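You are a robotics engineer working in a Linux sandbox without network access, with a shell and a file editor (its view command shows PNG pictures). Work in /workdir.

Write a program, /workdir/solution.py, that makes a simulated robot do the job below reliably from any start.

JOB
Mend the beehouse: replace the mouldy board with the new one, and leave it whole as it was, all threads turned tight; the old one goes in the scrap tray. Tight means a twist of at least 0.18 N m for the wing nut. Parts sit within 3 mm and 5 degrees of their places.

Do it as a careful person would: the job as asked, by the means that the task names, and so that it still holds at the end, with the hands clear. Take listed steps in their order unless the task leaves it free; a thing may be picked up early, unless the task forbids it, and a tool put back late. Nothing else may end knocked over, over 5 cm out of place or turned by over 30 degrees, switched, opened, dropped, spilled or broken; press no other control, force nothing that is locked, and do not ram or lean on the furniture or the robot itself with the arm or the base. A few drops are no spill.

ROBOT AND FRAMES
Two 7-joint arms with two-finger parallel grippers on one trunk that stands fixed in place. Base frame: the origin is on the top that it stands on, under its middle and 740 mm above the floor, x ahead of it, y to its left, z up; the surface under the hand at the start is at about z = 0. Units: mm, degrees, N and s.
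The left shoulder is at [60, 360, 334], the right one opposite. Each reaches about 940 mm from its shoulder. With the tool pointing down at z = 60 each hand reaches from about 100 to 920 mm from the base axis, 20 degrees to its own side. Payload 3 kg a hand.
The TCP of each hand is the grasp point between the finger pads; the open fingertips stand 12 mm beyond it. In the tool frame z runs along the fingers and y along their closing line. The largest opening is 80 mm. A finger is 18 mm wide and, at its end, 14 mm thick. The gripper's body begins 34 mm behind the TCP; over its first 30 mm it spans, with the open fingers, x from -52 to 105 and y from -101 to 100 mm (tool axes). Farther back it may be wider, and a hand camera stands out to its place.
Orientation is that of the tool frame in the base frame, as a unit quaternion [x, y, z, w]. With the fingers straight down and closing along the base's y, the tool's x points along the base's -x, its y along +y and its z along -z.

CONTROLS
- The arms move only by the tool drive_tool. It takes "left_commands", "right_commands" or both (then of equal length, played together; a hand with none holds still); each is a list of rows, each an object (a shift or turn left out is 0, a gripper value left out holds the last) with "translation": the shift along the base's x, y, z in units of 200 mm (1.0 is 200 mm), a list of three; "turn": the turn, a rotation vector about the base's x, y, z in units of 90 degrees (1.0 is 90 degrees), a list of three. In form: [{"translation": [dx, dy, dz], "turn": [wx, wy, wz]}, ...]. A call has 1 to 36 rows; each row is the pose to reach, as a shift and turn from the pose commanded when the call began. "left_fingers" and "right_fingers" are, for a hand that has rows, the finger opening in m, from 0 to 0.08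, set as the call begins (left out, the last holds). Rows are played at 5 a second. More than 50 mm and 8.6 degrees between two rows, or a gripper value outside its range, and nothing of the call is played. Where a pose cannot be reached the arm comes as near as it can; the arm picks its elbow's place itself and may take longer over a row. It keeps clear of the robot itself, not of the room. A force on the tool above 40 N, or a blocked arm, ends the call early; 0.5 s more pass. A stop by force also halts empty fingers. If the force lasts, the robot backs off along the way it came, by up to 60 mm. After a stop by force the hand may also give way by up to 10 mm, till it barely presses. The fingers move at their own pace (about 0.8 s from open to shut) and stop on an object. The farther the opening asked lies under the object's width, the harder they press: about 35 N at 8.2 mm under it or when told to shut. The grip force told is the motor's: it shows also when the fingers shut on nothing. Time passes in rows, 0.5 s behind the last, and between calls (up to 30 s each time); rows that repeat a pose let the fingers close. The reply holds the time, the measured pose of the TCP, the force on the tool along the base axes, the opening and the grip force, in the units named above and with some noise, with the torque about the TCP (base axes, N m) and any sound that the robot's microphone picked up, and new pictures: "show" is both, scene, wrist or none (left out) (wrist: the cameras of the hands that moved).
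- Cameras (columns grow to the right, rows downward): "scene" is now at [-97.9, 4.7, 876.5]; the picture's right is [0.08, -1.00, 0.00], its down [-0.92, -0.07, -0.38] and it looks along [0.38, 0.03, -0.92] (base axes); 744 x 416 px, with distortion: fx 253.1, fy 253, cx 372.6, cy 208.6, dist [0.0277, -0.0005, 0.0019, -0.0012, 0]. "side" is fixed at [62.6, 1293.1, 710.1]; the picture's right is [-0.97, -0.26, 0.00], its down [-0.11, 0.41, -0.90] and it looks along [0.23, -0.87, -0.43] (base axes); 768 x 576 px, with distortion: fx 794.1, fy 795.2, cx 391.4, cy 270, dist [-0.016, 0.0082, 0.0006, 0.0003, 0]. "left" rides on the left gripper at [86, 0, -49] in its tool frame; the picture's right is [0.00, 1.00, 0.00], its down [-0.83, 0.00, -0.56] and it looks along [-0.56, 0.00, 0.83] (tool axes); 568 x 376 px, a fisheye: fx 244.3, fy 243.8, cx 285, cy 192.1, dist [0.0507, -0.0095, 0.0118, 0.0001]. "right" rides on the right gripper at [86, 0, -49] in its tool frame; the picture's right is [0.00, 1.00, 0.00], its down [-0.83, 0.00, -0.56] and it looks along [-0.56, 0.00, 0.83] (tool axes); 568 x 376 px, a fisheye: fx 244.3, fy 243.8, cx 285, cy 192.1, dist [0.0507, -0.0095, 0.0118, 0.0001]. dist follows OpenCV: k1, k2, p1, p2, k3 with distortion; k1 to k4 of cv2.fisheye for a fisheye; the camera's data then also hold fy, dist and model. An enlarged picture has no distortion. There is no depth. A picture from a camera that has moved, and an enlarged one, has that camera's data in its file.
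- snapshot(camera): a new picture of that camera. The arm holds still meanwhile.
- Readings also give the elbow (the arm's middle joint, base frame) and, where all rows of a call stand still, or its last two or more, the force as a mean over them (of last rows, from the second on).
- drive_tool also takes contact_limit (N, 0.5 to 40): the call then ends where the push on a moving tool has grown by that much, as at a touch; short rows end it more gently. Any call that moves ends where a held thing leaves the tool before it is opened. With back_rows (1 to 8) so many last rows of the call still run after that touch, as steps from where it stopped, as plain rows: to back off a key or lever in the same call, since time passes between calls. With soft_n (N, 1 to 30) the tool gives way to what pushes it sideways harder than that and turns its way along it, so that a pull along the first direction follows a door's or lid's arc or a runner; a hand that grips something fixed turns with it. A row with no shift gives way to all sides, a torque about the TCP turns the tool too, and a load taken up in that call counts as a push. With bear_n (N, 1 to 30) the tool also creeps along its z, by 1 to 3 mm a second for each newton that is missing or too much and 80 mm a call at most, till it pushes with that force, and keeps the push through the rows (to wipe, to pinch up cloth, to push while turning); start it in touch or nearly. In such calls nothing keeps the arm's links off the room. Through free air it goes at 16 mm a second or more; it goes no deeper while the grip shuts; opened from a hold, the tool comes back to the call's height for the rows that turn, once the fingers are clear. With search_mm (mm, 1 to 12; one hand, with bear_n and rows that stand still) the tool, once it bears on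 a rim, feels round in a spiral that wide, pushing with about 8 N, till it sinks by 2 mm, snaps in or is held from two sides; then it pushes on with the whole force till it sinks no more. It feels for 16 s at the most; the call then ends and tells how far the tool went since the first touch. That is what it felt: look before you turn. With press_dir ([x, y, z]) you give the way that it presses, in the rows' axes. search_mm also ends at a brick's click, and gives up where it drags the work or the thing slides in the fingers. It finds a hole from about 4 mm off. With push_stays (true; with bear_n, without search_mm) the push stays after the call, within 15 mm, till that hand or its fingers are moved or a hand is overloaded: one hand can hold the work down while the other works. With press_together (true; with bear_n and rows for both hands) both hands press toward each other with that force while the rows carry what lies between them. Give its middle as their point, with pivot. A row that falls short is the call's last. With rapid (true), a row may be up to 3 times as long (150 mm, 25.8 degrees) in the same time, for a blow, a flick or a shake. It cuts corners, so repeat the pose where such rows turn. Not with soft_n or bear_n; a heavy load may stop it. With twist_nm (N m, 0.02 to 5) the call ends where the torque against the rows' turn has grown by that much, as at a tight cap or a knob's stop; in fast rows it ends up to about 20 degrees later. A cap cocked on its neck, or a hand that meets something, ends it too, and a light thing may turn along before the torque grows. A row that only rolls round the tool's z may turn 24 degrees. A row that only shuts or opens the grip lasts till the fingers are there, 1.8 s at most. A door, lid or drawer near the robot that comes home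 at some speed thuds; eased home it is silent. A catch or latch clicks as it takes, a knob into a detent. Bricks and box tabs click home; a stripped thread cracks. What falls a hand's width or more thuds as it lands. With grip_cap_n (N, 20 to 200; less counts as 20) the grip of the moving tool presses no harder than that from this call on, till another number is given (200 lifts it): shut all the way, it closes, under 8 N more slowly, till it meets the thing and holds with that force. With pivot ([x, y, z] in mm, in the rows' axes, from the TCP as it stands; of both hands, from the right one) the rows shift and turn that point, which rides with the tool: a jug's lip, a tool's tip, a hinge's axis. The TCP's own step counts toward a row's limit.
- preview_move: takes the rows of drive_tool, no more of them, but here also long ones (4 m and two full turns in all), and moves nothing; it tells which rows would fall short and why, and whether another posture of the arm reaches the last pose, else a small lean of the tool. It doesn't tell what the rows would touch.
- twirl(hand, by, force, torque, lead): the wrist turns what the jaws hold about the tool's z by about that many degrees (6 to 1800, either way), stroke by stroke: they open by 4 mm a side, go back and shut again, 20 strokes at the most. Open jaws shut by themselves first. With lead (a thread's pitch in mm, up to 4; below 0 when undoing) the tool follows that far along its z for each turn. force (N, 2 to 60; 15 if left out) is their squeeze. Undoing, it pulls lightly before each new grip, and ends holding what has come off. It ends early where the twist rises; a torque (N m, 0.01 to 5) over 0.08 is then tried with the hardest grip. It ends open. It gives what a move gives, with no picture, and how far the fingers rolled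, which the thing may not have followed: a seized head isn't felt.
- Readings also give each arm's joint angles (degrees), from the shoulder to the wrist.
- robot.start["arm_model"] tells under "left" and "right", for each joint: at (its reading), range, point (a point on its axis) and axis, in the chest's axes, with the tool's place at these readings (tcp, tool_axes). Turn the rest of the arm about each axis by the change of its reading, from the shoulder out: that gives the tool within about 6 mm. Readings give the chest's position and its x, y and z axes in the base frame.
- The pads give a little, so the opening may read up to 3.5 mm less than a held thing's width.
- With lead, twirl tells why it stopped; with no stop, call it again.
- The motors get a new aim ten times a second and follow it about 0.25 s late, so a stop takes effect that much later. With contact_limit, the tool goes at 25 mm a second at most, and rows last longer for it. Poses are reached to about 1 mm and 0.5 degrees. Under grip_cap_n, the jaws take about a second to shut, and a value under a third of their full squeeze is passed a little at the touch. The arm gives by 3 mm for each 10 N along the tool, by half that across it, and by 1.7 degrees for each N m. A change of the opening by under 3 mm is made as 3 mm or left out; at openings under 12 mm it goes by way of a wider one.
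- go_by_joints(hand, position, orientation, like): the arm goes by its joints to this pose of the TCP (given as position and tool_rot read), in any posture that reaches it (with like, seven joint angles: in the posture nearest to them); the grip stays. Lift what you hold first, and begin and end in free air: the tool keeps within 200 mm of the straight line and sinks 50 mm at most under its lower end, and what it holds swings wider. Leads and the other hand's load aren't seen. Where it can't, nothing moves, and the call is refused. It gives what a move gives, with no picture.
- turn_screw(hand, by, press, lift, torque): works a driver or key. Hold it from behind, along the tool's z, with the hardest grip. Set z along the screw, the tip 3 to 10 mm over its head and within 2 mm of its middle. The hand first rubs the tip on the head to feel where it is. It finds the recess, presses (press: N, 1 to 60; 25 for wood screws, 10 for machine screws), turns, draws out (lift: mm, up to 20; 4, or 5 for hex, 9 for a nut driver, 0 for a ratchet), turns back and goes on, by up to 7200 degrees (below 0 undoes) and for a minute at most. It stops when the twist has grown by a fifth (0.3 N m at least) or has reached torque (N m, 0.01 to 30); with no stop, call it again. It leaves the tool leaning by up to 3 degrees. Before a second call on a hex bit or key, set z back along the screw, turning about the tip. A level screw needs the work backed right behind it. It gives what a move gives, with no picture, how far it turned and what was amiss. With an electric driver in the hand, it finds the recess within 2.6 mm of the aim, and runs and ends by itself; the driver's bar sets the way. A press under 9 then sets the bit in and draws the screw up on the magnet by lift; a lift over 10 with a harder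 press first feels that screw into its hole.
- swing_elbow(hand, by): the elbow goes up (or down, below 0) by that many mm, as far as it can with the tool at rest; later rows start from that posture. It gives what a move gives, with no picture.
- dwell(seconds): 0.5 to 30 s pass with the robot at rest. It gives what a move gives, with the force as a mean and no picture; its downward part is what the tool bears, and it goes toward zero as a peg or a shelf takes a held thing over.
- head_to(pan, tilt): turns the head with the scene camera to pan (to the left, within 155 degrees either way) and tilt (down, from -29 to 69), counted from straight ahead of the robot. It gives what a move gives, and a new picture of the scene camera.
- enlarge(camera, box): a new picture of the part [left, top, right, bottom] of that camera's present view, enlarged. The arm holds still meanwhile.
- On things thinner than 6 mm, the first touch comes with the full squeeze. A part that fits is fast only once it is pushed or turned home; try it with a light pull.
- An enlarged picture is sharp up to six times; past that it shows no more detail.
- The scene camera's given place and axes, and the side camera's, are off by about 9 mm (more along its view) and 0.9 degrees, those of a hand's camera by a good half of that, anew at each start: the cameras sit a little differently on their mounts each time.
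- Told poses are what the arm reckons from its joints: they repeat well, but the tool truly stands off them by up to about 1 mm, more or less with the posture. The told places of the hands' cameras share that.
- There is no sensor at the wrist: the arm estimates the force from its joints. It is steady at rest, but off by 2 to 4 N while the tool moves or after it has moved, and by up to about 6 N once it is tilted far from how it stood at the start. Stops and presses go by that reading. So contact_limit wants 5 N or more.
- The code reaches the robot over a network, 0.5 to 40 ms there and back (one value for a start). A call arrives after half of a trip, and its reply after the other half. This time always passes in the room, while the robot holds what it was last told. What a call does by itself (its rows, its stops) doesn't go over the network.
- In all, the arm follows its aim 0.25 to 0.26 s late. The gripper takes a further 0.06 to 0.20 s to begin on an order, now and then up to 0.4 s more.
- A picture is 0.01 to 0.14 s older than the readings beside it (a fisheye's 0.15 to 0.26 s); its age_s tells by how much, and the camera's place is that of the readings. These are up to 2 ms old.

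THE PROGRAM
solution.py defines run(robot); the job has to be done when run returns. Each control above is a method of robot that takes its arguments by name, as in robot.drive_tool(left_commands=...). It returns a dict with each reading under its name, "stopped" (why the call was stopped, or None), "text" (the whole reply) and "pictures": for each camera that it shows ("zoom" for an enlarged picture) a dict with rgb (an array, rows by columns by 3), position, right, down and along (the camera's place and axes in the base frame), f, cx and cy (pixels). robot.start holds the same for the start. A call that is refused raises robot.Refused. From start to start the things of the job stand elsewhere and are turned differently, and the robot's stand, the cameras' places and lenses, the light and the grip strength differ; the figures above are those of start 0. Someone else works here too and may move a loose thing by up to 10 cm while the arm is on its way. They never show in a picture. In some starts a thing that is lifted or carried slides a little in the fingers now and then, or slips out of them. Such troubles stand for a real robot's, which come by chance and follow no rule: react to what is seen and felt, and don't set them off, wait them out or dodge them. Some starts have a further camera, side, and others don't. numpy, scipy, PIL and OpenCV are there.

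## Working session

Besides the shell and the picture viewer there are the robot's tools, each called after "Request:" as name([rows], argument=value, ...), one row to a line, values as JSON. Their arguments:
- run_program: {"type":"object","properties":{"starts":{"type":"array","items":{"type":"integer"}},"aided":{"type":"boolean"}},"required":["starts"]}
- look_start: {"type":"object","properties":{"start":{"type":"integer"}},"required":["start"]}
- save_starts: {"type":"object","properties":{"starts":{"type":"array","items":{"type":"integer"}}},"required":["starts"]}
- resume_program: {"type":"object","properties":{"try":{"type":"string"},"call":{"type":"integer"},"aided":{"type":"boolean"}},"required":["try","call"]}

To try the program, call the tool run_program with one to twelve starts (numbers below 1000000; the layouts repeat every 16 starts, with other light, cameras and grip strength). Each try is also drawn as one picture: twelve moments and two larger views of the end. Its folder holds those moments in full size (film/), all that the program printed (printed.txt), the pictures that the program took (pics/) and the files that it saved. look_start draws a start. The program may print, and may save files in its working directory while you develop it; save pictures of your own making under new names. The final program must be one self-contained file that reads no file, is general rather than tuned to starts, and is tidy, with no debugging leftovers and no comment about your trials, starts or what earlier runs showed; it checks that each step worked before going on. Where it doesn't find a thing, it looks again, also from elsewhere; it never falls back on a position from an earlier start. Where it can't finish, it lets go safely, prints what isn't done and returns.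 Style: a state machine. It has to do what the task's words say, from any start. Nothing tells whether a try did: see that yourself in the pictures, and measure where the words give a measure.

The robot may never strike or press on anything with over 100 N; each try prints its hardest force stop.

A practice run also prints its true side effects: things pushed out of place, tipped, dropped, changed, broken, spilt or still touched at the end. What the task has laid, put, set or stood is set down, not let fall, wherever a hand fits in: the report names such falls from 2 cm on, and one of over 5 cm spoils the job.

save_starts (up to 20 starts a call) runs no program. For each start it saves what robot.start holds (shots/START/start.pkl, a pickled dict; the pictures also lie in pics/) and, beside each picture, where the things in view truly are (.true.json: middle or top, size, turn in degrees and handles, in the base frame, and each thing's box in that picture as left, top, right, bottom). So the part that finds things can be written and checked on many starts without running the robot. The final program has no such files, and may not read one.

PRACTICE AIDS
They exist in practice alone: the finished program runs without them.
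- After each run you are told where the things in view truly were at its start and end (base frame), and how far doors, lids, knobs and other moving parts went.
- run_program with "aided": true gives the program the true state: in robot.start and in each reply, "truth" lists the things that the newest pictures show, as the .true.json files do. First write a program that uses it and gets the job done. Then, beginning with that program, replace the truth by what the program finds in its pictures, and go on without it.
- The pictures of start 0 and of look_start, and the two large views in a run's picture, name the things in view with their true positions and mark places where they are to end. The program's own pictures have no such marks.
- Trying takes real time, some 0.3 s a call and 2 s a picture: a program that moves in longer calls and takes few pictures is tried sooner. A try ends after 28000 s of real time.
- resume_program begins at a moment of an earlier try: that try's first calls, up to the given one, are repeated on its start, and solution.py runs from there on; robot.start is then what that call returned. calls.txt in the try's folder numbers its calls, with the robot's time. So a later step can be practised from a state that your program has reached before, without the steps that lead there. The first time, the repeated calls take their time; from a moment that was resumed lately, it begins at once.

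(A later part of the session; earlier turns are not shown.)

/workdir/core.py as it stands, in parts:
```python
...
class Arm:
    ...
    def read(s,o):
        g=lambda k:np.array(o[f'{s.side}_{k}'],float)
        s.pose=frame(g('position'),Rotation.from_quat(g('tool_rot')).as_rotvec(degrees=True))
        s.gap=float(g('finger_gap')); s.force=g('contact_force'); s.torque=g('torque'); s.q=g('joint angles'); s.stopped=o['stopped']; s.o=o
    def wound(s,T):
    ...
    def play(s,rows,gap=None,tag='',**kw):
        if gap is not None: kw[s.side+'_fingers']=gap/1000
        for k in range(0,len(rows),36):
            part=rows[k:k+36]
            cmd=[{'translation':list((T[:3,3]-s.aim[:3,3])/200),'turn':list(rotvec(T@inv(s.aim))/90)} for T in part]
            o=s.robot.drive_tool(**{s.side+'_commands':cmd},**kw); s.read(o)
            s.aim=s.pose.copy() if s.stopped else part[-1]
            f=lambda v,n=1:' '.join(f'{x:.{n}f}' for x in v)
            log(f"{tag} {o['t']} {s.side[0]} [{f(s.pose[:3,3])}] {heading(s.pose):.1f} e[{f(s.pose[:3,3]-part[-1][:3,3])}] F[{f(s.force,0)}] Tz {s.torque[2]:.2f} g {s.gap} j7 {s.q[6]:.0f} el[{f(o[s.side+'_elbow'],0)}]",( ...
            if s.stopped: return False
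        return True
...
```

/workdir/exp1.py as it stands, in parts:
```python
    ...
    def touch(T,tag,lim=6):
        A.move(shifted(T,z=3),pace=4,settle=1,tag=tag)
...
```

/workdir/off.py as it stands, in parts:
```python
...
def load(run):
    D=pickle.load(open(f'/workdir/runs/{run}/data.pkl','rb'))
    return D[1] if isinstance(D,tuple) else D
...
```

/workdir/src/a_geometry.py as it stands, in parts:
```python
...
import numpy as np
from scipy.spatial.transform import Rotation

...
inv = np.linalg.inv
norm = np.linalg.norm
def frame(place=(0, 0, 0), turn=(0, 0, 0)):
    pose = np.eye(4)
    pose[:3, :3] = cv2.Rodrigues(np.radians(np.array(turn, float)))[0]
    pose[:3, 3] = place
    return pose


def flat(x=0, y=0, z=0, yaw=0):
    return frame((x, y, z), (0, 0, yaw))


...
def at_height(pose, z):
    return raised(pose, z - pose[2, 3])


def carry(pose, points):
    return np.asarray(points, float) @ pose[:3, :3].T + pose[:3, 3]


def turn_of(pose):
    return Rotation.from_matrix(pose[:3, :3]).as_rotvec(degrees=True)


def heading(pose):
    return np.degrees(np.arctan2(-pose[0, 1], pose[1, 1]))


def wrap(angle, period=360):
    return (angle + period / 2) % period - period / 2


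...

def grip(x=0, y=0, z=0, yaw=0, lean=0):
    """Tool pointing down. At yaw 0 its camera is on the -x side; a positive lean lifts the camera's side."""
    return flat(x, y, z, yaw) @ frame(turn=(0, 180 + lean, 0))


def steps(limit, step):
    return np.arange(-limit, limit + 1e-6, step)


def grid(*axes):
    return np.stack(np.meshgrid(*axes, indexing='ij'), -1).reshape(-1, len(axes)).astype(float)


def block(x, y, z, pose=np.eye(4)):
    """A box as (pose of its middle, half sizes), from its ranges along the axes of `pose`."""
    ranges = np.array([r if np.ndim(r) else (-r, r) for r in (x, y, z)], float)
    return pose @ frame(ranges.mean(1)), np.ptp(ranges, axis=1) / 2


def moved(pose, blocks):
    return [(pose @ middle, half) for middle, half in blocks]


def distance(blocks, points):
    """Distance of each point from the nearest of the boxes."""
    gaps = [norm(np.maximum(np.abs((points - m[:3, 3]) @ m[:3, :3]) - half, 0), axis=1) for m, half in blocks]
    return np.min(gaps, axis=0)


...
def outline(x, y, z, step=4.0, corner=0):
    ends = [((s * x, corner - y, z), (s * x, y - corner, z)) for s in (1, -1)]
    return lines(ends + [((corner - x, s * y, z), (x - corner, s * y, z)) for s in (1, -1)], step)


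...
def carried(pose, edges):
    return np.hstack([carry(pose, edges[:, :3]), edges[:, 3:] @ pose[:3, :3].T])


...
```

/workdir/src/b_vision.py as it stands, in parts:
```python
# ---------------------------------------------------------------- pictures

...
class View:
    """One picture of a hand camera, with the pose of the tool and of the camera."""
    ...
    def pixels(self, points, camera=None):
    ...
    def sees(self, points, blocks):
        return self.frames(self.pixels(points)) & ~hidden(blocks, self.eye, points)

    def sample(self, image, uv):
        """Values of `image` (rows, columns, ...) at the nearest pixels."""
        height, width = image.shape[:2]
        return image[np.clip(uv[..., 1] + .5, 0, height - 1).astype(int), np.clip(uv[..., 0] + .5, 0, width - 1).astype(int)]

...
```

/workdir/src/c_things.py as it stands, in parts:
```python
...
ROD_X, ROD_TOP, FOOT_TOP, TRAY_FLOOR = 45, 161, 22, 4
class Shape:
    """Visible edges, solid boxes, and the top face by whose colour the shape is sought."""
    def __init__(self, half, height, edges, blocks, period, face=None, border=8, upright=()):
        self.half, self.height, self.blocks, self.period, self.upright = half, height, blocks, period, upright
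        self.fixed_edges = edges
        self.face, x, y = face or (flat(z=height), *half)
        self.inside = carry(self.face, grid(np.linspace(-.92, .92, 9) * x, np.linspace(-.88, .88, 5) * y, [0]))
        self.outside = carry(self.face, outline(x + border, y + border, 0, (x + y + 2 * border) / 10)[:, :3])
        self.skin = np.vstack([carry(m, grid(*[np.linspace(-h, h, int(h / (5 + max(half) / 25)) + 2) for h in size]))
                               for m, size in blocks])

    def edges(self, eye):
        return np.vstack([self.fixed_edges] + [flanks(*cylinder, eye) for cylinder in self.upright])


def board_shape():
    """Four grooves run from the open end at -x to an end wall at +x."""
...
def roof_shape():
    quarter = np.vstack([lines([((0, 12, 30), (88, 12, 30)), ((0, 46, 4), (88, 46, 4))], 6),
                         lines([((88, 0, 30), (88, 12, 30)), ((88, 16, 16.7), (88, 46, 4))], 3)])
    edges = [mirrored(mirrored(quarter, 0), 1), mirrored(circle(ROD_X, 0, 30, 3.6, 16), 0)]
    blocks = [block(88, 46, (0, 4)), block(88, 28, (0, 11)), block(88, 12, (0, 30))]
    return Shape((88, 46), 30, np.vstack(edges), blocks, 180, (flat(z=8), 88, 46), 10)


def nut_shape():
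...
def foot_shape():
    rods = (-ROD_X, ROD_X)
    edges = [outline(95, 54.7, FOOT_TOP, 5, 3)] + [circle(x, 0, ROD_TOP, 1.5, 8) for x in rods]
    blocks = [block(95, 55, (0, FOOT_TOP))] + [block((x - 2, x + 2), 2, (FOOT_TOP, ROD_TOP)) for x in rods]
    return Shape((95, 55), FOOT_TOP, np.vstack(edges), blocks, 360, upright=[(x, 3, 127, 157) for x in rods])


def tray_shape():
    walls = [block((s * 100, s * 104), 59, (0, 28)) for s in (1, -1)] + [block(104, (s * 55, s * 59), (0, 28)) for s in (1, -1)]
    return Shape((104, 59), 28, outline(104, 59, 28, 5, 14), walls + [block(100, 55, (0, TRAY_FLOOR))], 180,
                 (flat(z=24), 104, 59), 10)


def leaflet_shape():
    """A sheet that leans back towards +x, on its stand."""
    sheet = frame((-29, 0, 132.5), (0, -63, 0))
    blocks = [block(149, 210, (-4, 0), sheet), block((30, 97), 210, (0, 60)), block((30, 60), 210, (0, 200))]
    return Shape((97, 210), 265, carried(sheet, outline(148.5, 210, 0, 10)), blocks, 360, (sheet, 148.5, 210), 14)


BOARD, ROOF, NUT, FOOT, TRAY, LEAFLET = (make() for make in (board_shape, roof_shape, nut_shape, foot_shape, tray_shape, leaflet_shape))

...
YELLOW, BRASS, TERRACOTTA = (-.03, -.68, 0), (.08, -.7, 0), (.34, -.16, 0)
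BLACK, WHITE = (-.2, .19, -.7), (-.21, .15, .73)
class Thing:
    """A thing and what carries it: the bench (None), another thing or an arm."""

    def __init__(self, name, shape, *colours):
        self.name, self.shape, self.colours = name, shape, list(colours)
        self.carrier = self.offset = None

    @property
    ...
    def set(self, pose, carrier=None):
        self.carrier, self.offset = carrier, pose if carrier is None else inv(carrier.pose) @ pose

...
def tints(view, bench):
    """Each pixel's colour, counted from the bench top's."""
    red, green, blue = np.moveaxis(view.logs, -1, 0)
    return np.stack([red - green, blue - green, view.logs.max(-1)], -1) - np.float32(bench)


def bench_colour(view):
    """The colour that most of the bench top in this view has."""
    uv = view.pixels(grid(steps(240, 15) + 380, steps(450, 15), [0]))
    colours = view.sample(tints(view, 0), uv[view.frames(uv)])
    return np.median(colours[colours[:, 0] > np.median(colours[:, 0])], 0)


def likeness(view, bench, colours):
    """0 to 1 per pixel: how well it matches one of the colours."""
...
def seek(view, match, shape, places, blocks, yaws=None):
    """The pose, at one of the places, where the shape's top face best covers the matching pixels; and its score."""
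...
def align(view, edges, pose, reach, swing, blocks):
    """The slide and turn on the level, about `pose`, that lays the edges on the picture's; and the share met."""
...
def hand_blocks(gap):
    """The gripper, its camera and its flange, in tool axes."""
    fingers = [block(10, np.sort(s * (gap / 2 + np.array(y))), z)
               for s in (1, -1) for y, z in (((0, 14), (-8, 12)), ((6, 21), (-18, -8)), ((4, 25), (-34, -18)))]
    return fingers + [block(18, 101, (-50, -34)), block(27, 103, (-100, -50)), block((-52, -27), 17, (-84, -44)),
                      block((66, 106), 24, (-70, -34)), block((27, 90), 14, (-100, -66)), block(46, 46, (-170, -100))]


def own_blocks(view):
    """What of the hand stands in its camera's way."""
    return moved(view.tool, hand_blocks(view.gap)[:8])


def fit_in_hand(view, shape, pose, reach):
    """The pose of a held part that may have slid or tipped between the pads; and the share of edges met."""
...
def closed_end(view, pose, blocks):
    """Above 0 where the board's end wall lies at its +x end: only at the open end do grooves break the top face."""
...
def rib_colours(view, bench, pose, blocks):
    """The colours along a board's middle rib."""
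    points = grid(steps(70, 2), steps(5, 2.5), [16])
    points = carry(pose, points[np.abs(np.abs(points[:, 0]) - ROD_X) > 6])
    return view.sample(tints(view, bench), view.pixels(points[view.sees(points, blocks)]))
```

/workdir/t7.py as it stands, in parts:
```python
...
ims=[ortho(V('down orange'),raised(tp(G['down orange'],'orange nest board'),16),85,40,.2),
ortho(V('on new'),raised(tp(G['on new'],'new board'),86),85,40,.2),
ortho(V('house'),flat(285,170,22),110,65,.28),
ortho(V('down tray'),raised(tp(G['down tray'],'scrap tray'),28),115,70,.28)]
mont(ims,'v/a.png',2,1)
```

```bash
cd /workdir && python - <<'EOF'
import re
s=open('src/c_things.py').read()
s=s.replace('''    return fingers + [block(18, 101, (-50, -34)), block(27, 103, (-100, -50)), block((-52, -27), 17, (-84, -44)),
                      block((66, 106), 24, (-70, -34)), block((27, 90), 14, (-100, -66)), block(46, 46, (-170, -100))]''',
'''    return fingers + [block(18, 101, (-50, -34)), block(26, 103, (-100, -50)), block((-52, -26), 17, (-84, -44)),
                      block((66, 106), 24, (-70, -34)), block((55, 90), 14, (-95, -66)), block((26, 60), 14, (-110, -82)),
                      block(46, 46, (-170, -100))]''')
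s=s.replace('''BOARD, ROOF, NUT, FOOT, TRAY, LEAFLET = (make() for make in (board_shape, roof_shape, nut_shape, foot_shape, tray_shape, leaflet_shape))''',
'''def trunk_shape():
    """The foot of the robot's pole and the bases of its arms."""
    bases = [block(x, y, (0, z), flat(y=side)) for side in (360, -360)
             for x, y, z in (((0, 132), 45, 140), ((-90, 108), 72, 140), ((-90, 80), 95, 20))]
    return Shape((200, 455), 140, None, bases + [block(45, 45, (0, 300))], 360)


BOARD, ROOF, NUT, FOOT = board_shape(), roof_shape(), nut_shape(), foot_shape()
TRAY, LEAFLET, TRUNK = tray_shape(), leaflet_shape(), trunk_shape()''')
s=s.replace('''    def __init__(self, name, shape, *colours):
        self.name, self.shape, self.colours = name, shape, list(colours)
        self.carrier = self.offset = None
''','''    def __init__(self, name, shape, *colours, home=None):
        self.name, self.shape, self.colours, self.home = name, shape, list(colours), home
        self.carrier = self.offset = None
''')
s=s.replace('''    def edges(self, eye):
        return carried(self.pose, self.shape.edges(carry(inv(self.pose), eye)))
''','''    def skin(self):
        return carry(self.pose, self.shape.skin)

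    def edges(self, eye):
        return carried(self.pose, self.shape.edges(carry(inv(self.pose), eye)))
''')
s=s.replace("int(h / (5 + max(half) / 25)) + 2","int(h / (5 + min(max(half), 200) / 25)) + 2")
open('src/c_things.py','w').write(s)
s=open('src/a_geometry.py').read()
s=s.replace('''def grip(''','''def differ(a, b):
    """How far two poses differ, in mm and in degrees."""
    return norm(a[:3, 3] - b[:3, 3]), norm(turn_of(inv(a) @ b))


def close(a, b, mm, degrees):
    shift, turn = differ(a, b)
    return shift <= mm and turn <= degrees


def grip(''')
open('src/a_geometry.py','w').write(s)
EOF
cat > src/d_arms.py <<'EOF'
# ---------------------------------------------------------------- arms


class Mishap(Exception):
    """A step has gone wrong in a way that a fresh look may mend. `lost` is a thing that has to be found anew."""

    def __init__(self, what, lost=None):
        super().__init__(what)
        self.lost = lost


class Arm:
    """Moves one hand along poses and keeps its readings."""

    NEAR, FAR = 212, 706  # the distances from shoulder to wrist that the elbow can make

    def __init__(self, robot, side, rest):
        self.robot, self.side, self.rest = robot, side, rest
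        self.sign = 1 if side == 'left' else -1
        self.shoulder = np.array([60, 360 * self.sign, 334])
        self.mount = self.held = None
        self.read(robot.start)
        self.aim = self.pose

    def read(self, reply):
        place, turn, self.gap, torque = (reply[f'{self.side}_{key}'] for key in ('position', 'tool_rot', 'finger_gap', 'torque'))
        self.pose, self.twist = frame(place, Rotation.from_quat(turn).as_rotvec(degrees=True)), torque[2]

    def wrist(self, pose):
        back = carry(pose, (0, 0, -207))
        inward = self.shoulder - back
        inward -= pose[:3, 2] * (inward @ pose[:3, 2])
        return back + 88 * inward / norm(inward)

    def span(self, pose):
        return norm(self.wrist(pose) - self.shoulder)

    def bearing(self, pose):
        return np.degrees(np.arctan2(pose[1, 3] - self.shoulder[1], pose[0, 3] - self.shoulder[0]))

    def roll(self, pose):
        """The tool's heading, counted from the middle of the last joint's range."""
        return wrap(heading(pose) - self.bearing(pose) + 45 * self.sign)

    def reaches(self, pose, spare=0):
        return self.NEAR + spare <= self.span(pose) <= self.FAR - spare and abs(self.roll(pose)) < 140

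    def in_reach(self, pose, spare=4):
        """The pose, leant about the TCP just so far that the arm spans it."""
        across, centre = flat(yaw=self.bearing(pose))[:3, 1], frame(pose[:3, 3])
        for _ in range(45):
            span = self.span(pose)
            if self.NEAR + spare <= span <= self.FAR - spare:
                break
            pose = centre @ frame(turn=across * (1 if span < self.FAR / 2 else -1)) @ inv(centre) @ pose
        return pose

    def blocks(self, pose, gap):
        """The hand, the wrist and what the hand holds."""
        blocks = moved(pose, hand_blocks(gap)) + [block((-60, 134), 60, (-55, 60), flat(*self.wrist(pose), self.bearing(pose)))]
        return blocks + (moved(pose @ self.held.offset, self.held.shape.blocks) if self.held else [])

    def path(self, *poses, pace=45, turn=8):
        """Rows from the present aim through the poses. They go round the shoulder, and the wrist stays in its range."""
        rows, pivot = [], frame(self.shoulder)
        for start, goal in zip((self.aim, *poses), poses):
            swing = wrap(self.bearing(goal) - self.bearing(start))
            yaw = swing + self.roll(goal) - self.roll(start)
            tilt = turn_of(inv(start) @ flat(yaw=-yaw) @ goal)
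            a, b = start[:3, 3] - self.shoulder, carry(flat(yaw=-swing), goal[:3, 3] - self.shoulder)
            length = np.hypot(norm(b - a), np.radians(swing) * max(norm(a[:2]), norm(b[:2])))
            count = int(max(1, np.ceil(length / pace), np.ceil(np.hypot(yaw, norm(tilt)) / turn)))
            for share in np.arange(1, count + 1) / count:
                rows.append(flat(yaw=yaw * share) @ start @ frame(turn=tilt * share))
                rows[-1][:3, 3] = carry(pivot @ flat(yaw=swing * share), a + share * (b - a))
        return rows

    def commands(self, rows):
        return {f'{self.side}_commands': [{'translation': ((row[:3, 3] - self.aim[:3, 3]) / 200).tolist(),
                                           'turn': (turn_of(row @ inv(self.aim)) / 90).tolist()} for row in rows]}

    def can(self, rows):
        rows = rows[::-(len(rows) // 37 + 1)][::-1]
        return 'fall short' not in self.robot.preview_move(**self.commands(rows))['text']

    def play(self, rows, gap=None, **limits):
        """Plays the rows; False where one of the given limits has ended them."""
        fingers = {} if gap is None else {f'{self.side}_fingers': gap / 1000}
        for first in range(0, len(rows), 36):
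            part = rows[first:first + 36]
            reply = self.robot.drive_tool(**self.commands(part), **fingers, **limits)
            self.read(reply)
            stopped = reply['stopped']
            if not stopped and ('bear_n' in limits or close(self.pose, part[-1], 5, 4)):
                self.aim = self.pose if 'bear_n' in limits else part[-1]
                continue
            self.aim = self.pose
            if stopped and 'asked' in stopped:
                return False
            raise Mishap(f'the {self.side} hand was ' + (stopped or 'left short of its aim'))
        return True

    def move(self, *poses, gap=None, settle=2, **pace):
        """Sets the fingers, then goes through the poses and comes to rest."""
        rows = [self.aim] * (gap is not None) + self.path(*poses, **pace)
        self.play(rows + rows[-1:] * settle, gap)

    def feel(self, goal, force):
        """Goes slowly to the goal or to a touch. Returns how far the goal still is."""
        self.play(self.path(goal, pace=5), contact_limit=force)
        return differ(self.aim, goal)[0]

    def look(self, box=None):
        """A picture from the hand at rest. The next move starts from where the hand truly is."""
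        reply = self.robot.enlarge(camera=self.side, box=box) if box else self.robot.snapshot(camera=self.side)
        view = View(next(iter(reply['pictures'].values())), self.pose[:3, 3], self.gap, CAMERA if self.mount is None else self.mount)
        self.pose = self.aim = view.tool
        return view
EOF
cat > src/e_bench.py <<'EOF'
# ---------------------------------------------------------------- the bench

BOARDS, NUT_SEAT, NUT_START = 6, 148, 154.5
SPOTS = grid(np.arange(150, 700, 15), np.arange(-400, 340, 15), [0])


class Bench:
    """What stands on the bench, kept up to date from pictures."""

    def __init__(self):
        self.house, self.trunk = Thing('beehouse', FOOT), Thing('robot', TRUNK)
        self.tray, self.leaflet = Thing('scrap tray', TRAY, BLACK), Thing('leaflet', LEAFLET, WHITE)
        self.new = Thing('new board', BOARD, YELLOW)
        self.boards = [Thing(f'board {n + 1}', BOARD, home=flat(z=FOOT_TOP + 16 * n)) for n in range(BOARDS)]
        self.roof = Thing('roof', ROOF, TERRACOTTA, home=flat(z=FOOT_TOP + 16 * BOARDS))
        self.nuts = [Thing(f'{name} wing nut', NUT, BRASS, home=flat(x, 0, NUT_START))
                     for name, x in (('near', -ROD_X), ('far', ROD_X))]
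        self.trunk.set(flat())
        for part in self.boards + [self.roof]:
            part.carrier, part.offset = self.house, part.home
        for nut in self.nuts:
            nut.carrier, nut.offset = self.house, at_height(nut.home, NUT_SEAT)
        self.colour, self.bare = None, np.zeros(len(SPOTS), bool)

    def things(self, but=()):
        """The things whose place is known."""
        things = [self.trunk, self.leaflet, self.tray, self.house, self.new, self.roof] + self.boards + self.nuts
        return [thing for thing in things if thing not in but and thing.offset is not None
                and (thing.carrier is not self.house or self.house.offset is not None)]

    def top(self):
        """The uppermost of the parts that are stacked on the rods."""
        stacked = [part for part in self.boards + [self.new, self.roof] if part.carrier is self.house]
        return max(stacked, key=lambda part: part.offset[2, 3], default=self.house)

    def screens(self, view, but=()):
        """All that may hide something in this view."""
        return own_blocks(view) + [box for thing in self.things(but) for box in thing.blocks()]

    def note_bare(self, view):
        """Marks the spots at which the view shows bare bench top."""
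        if self.colour is None:
            self.colour = bench_colour(view)
        tint = np.abs(view.sample(cv2.medianBlur(tints(view, self.colour), 5), view.pixels(SPOTS)))
        self.bare |= view.sees(SPOTS, self.screens(view)) & (tint < (.14, .14, .6)).all(1)

    def track(self, view, thing, reach=8):
        """Corrects the pose of a thing that lies about where it was; False if it isn't there."""
        parts = [thing, self.top()] if thing is self.house else [thing]
        edges = np.vstack([part.edges(view.eye) for part in parts])
        shift, share = align(view, edges, thing.pose, reach, 90 if thing.shape is NUT else 6, self.screens(view))
        face = carry(shift @ parts[-1].pose, parts[-1].shape.inside)
        face = face[view.sees(face, self.screens(view, [parts[-1]]))]
        if len(face) > 8 and parts[-1].colours:
            share *= view.sample(likeness(view, self.colour, parts[-1].colours), view.pixels(face)).mean() > .25
        if share < .5:
            return False
        thing.set(shift @ thing.pose, thing.carrier)
        if thing.shape is BOARD and closed_end(view, thing.pose, self.screens(view)) < -.2:
            thing.set(thing.pose @ flat(yaw=180), thing.carrier)
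        return True

    def spot(self, view, thing):
        """Finds the thing in the view: where it was, or else wherever its colour shows."""
        if thing.offset is not None and self.track(view, thing):
            return True
        sought = self.top() if thing is self.house else thing
        rise = sought.offset[2, 3] if thing is self.house else 0
        step = {NUT: 3, LEAFLET: 12}.get(sought.shape, 6)
        places = grid(steps(360, step) + 360, steps(720, step), [rise])
        own = [thing] + [part for part in self.things() if part.carrier is thing]
        pose, score = seek(view, likeness(view, self.colour, sought.colours), sought.shape, places,
                           self.screens(view, own), steps(45, 3) if thing is self.leaflet else None)
        if score < .4:
            return False
        before = thing.carrier, thing.offset
        if thing is self.house and thing.offset is not None and abs(wrap(heading(pose) - heading(thing.pose))) > 90:
            pose = pose @ flat(yaw=180)
        if self.in_tray(pose, thing):
            thing.set(at_height(pose, TRAY_FLOOR), self.tray)
        else:
            thing.set(at_height(pose, 0))
        if self.track(view, thing, 2 * step):
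            return True
        thing.carrier, thing.offset = before
        return False

    def in_tray(self, pose, thing):
        if thing is self.tray or self.tray.offset is None:
            return False
        return (np.abs(carry(inv(self.tray.pose), pose[:3, 3])[:2]) < TRAY.half).all()

    def sits(self, view, part):
        """Whether the view shows the part lying flat at its place on the rods."""
        home = self.house.pose @ part.offset
        pose, share = fit_in_hand(view, part.shape, home, 6)
        return share > .55 and close(pose, home, 2.5, 2)

    def examine(self, view, board):
        """Learns a stacked board's colour and which way it faces. True if it is blotched with mould."""
        if closed_end(view, board.pose, self.screens(view)) < 0:
            board.offset = board.home = board.offset @ flat(yaw=180)
        colours = rib_colours(view, self.colour, board.pose, self.screens(view))
        mouldy = np.ptp(np.percentile(colours[:, 1], (25, 75))) > .19
        board.colours = [YELLOW, BLACK] if mouldy else [(*np.median(colours[:, :2], 0), 0)]
        return mouldy

    def clearances(self, arm, poses, gap, but=()):
        """For each pose of the arm's tool, the room that is left to the things and to the bench top."""
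        points = np.vstack([thing.skin() for thing in self.things([arm.held, *but])])
        rooms = []
        for pose in poses:
            blocks = arm.blocks(pose, gap)
            near = points[norm(points - carry(pose, (0, 0, -100)), axis=1) < 260]
            lowest = min(middle[2, 3] - np.abs(middle[2, :3]) @ half for middle, half in blocks[6:10])
            rooms.append(distance(blocks, near).min(initial=lowest))
        return np.array(rooms)

    def room(self, shape, pose, but=()):
        """How far a shape at this pose would be from the things on the bench, seen from above."""
        points = np.vstack([thing.skin() for thing in self.things(but)]) * (1, 1, 0)
        return distance([block(*shape.half, 1, pose)], points).min()

    def free_places(self, part, yaws):
        """Poses on the bare bench with room for the part and for fingers round it, the handiest first."""
        points = np.vstack([thing.skin() for thing in self.things([part])])[:, :2]
        crowd = cKDTree(points)
        spots = SPOTS[crowd.query(SPOTS[:, :2])[0] > part.shape.half[1] + 32]
        rim = np.vstack([outline(*part.shape.half, 0, 12)[:, :3], part.shape.inside * (1, 1, 0)])
        places = []
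        for rank, yaw in enumerate(yaws):
            covered = (spots[:, None] + carry(flat(yaw=yaw), rim))[..., :2]
            fits = crowd.query(covered, distance_upper_bound=33)[0].min(1) > 32
            bare = self.bare[cKDTree(SPOTS[:, :2]).query(covered[fits])[1]].mean(1)
            cost = norm(spots[fits] - self.house.pose[:3, 3], axis=1) + 1000 * np.maximum(.9 - bare, 0) + 60 * rank
            places += [(c, flat(*spot, yaw)) for c, spot in zip(cost, spots[fits])]
        return [place for _, place in sorted(places, key=lambda entry: entry[0])]
EOF
sed -i 's/^from scipy.spatial.transform import Rotation/from scipy.spatial import cKDTree\nfrom scipy.spatial.transform import Rotation/' src/a_geometry.py
python - <<'EOF'
import pickle,numpy as np
for s in range(16):
    o=pickle.load(open(f'/workdir/shots/{s}/start.pkl','rb'))
    print(s,o['left_position'],o['left_tool_rot'],o['right_position'],o['right_tool_rot'])
EOF
grep -h "fall short\|in reach" -r runs/007_start0/printed.txt runs/009*/printed.txt | cut -c1-400 | sort | uniq | head -8
```

```text
0 [398.2, 544.1, 399.3] [0.001, 1.0, -0.001, 0.0] [482.4, 51.1, 424.8] [0.0, 1.0, 0.0, 0.0]
1 [459.0, 490.5, 363.5] [0.0, 1.0, 0.0, 0.0] [515.1, 78.1, 395.7] [0.0, 1.0, 0.0, 0.0]
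2 [479.5, 346.9, 347.0] [0.0, 1.0, 0.0, 0.001] [484.3, -33.4, 386.4] [0.0, 1.0, 0.0, 0.0]
3 [517.1, 409.7, 368.3] [0.001, 1.0, 0.0, 0.0] [557.5, -52.1, 318.4] [0.0, 1.0, 0.001, 0.001]
4 [489.3, 490.0, 419.4] [0.0, 1.0, 0.0, 0.0] [528.5, -71.3, 320.5] [0.0, 1.0, 0.0, 0.0]
5 [473.3, 514.5, 417.2] [-0.001, 1.0, 0.0, 0.001] [566.7, 1.1, 364.0] [0.0, 1.0, 0.0, 0.0]
6 [542.5, 338.2, 327.6] [0.0, 1.0, 0.0, 0.0] [555.4, -70.3, 335.3] [0.0, 1.0, 0.0, 0.001]
7 [458.2, 469.2, 337.9] [0.002, 1.0, 0.001, 0.0] [635.3, 1.8, 335.8] [0.0, 1.0, 0.0, 0.0]
8 [358.4, 486.1, 352.3] [0.0, 1.0, 0.0, 0.0] [485.2, 10.5, 407.7] [0.0, 1.0, 0.0, 0.0]
9 [508.3, 288.7, 339.9] [-0.002, 1.0, 0.0, 0.0] [527.9, -220.4, 424.6] [0.0, 1.0, 0.0, 0.0]
10 [479.5, 316.6, 372.7] [0.0, 1.0, 0.0, 0.0] [563.0, -68.6, 316.3] [0.0, 1.0, 0.0, 0.0]
11 [436.5, 510.2, 343.7] [0.0, 1.0, 0.0, 0.0] [578.4, 17.8, 355.6] [-0.001, 1.0, 0.001, 0.0]
12 [440.2, 512.0, 376.2] [0.0, 1.0, 0.0, 0.0] [483.0, 48.8, 403.7] [0.001, 1.0, 0.0, 0.0]
13 [493.2, 368.2, 322.7] [0.0, 1.0, 0.0, 0.0] [482.8, -47.6, 377.1] [0.0, 1.0, 0.0, 0.0]
14 [428.0, 459.6, 349.1] [0.0, 1.0, 0.0, 0.0] [550.6, 101.4, 331.8] [0.0, 1.0, 0.0, 0.0]
15 [447.5, 418.1, 415.4] [0.0, 1.0, 0.0, 0.0] [537.8, -35.2, 358.7] [0.0, 1.0, 0.0, 0.0]
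```

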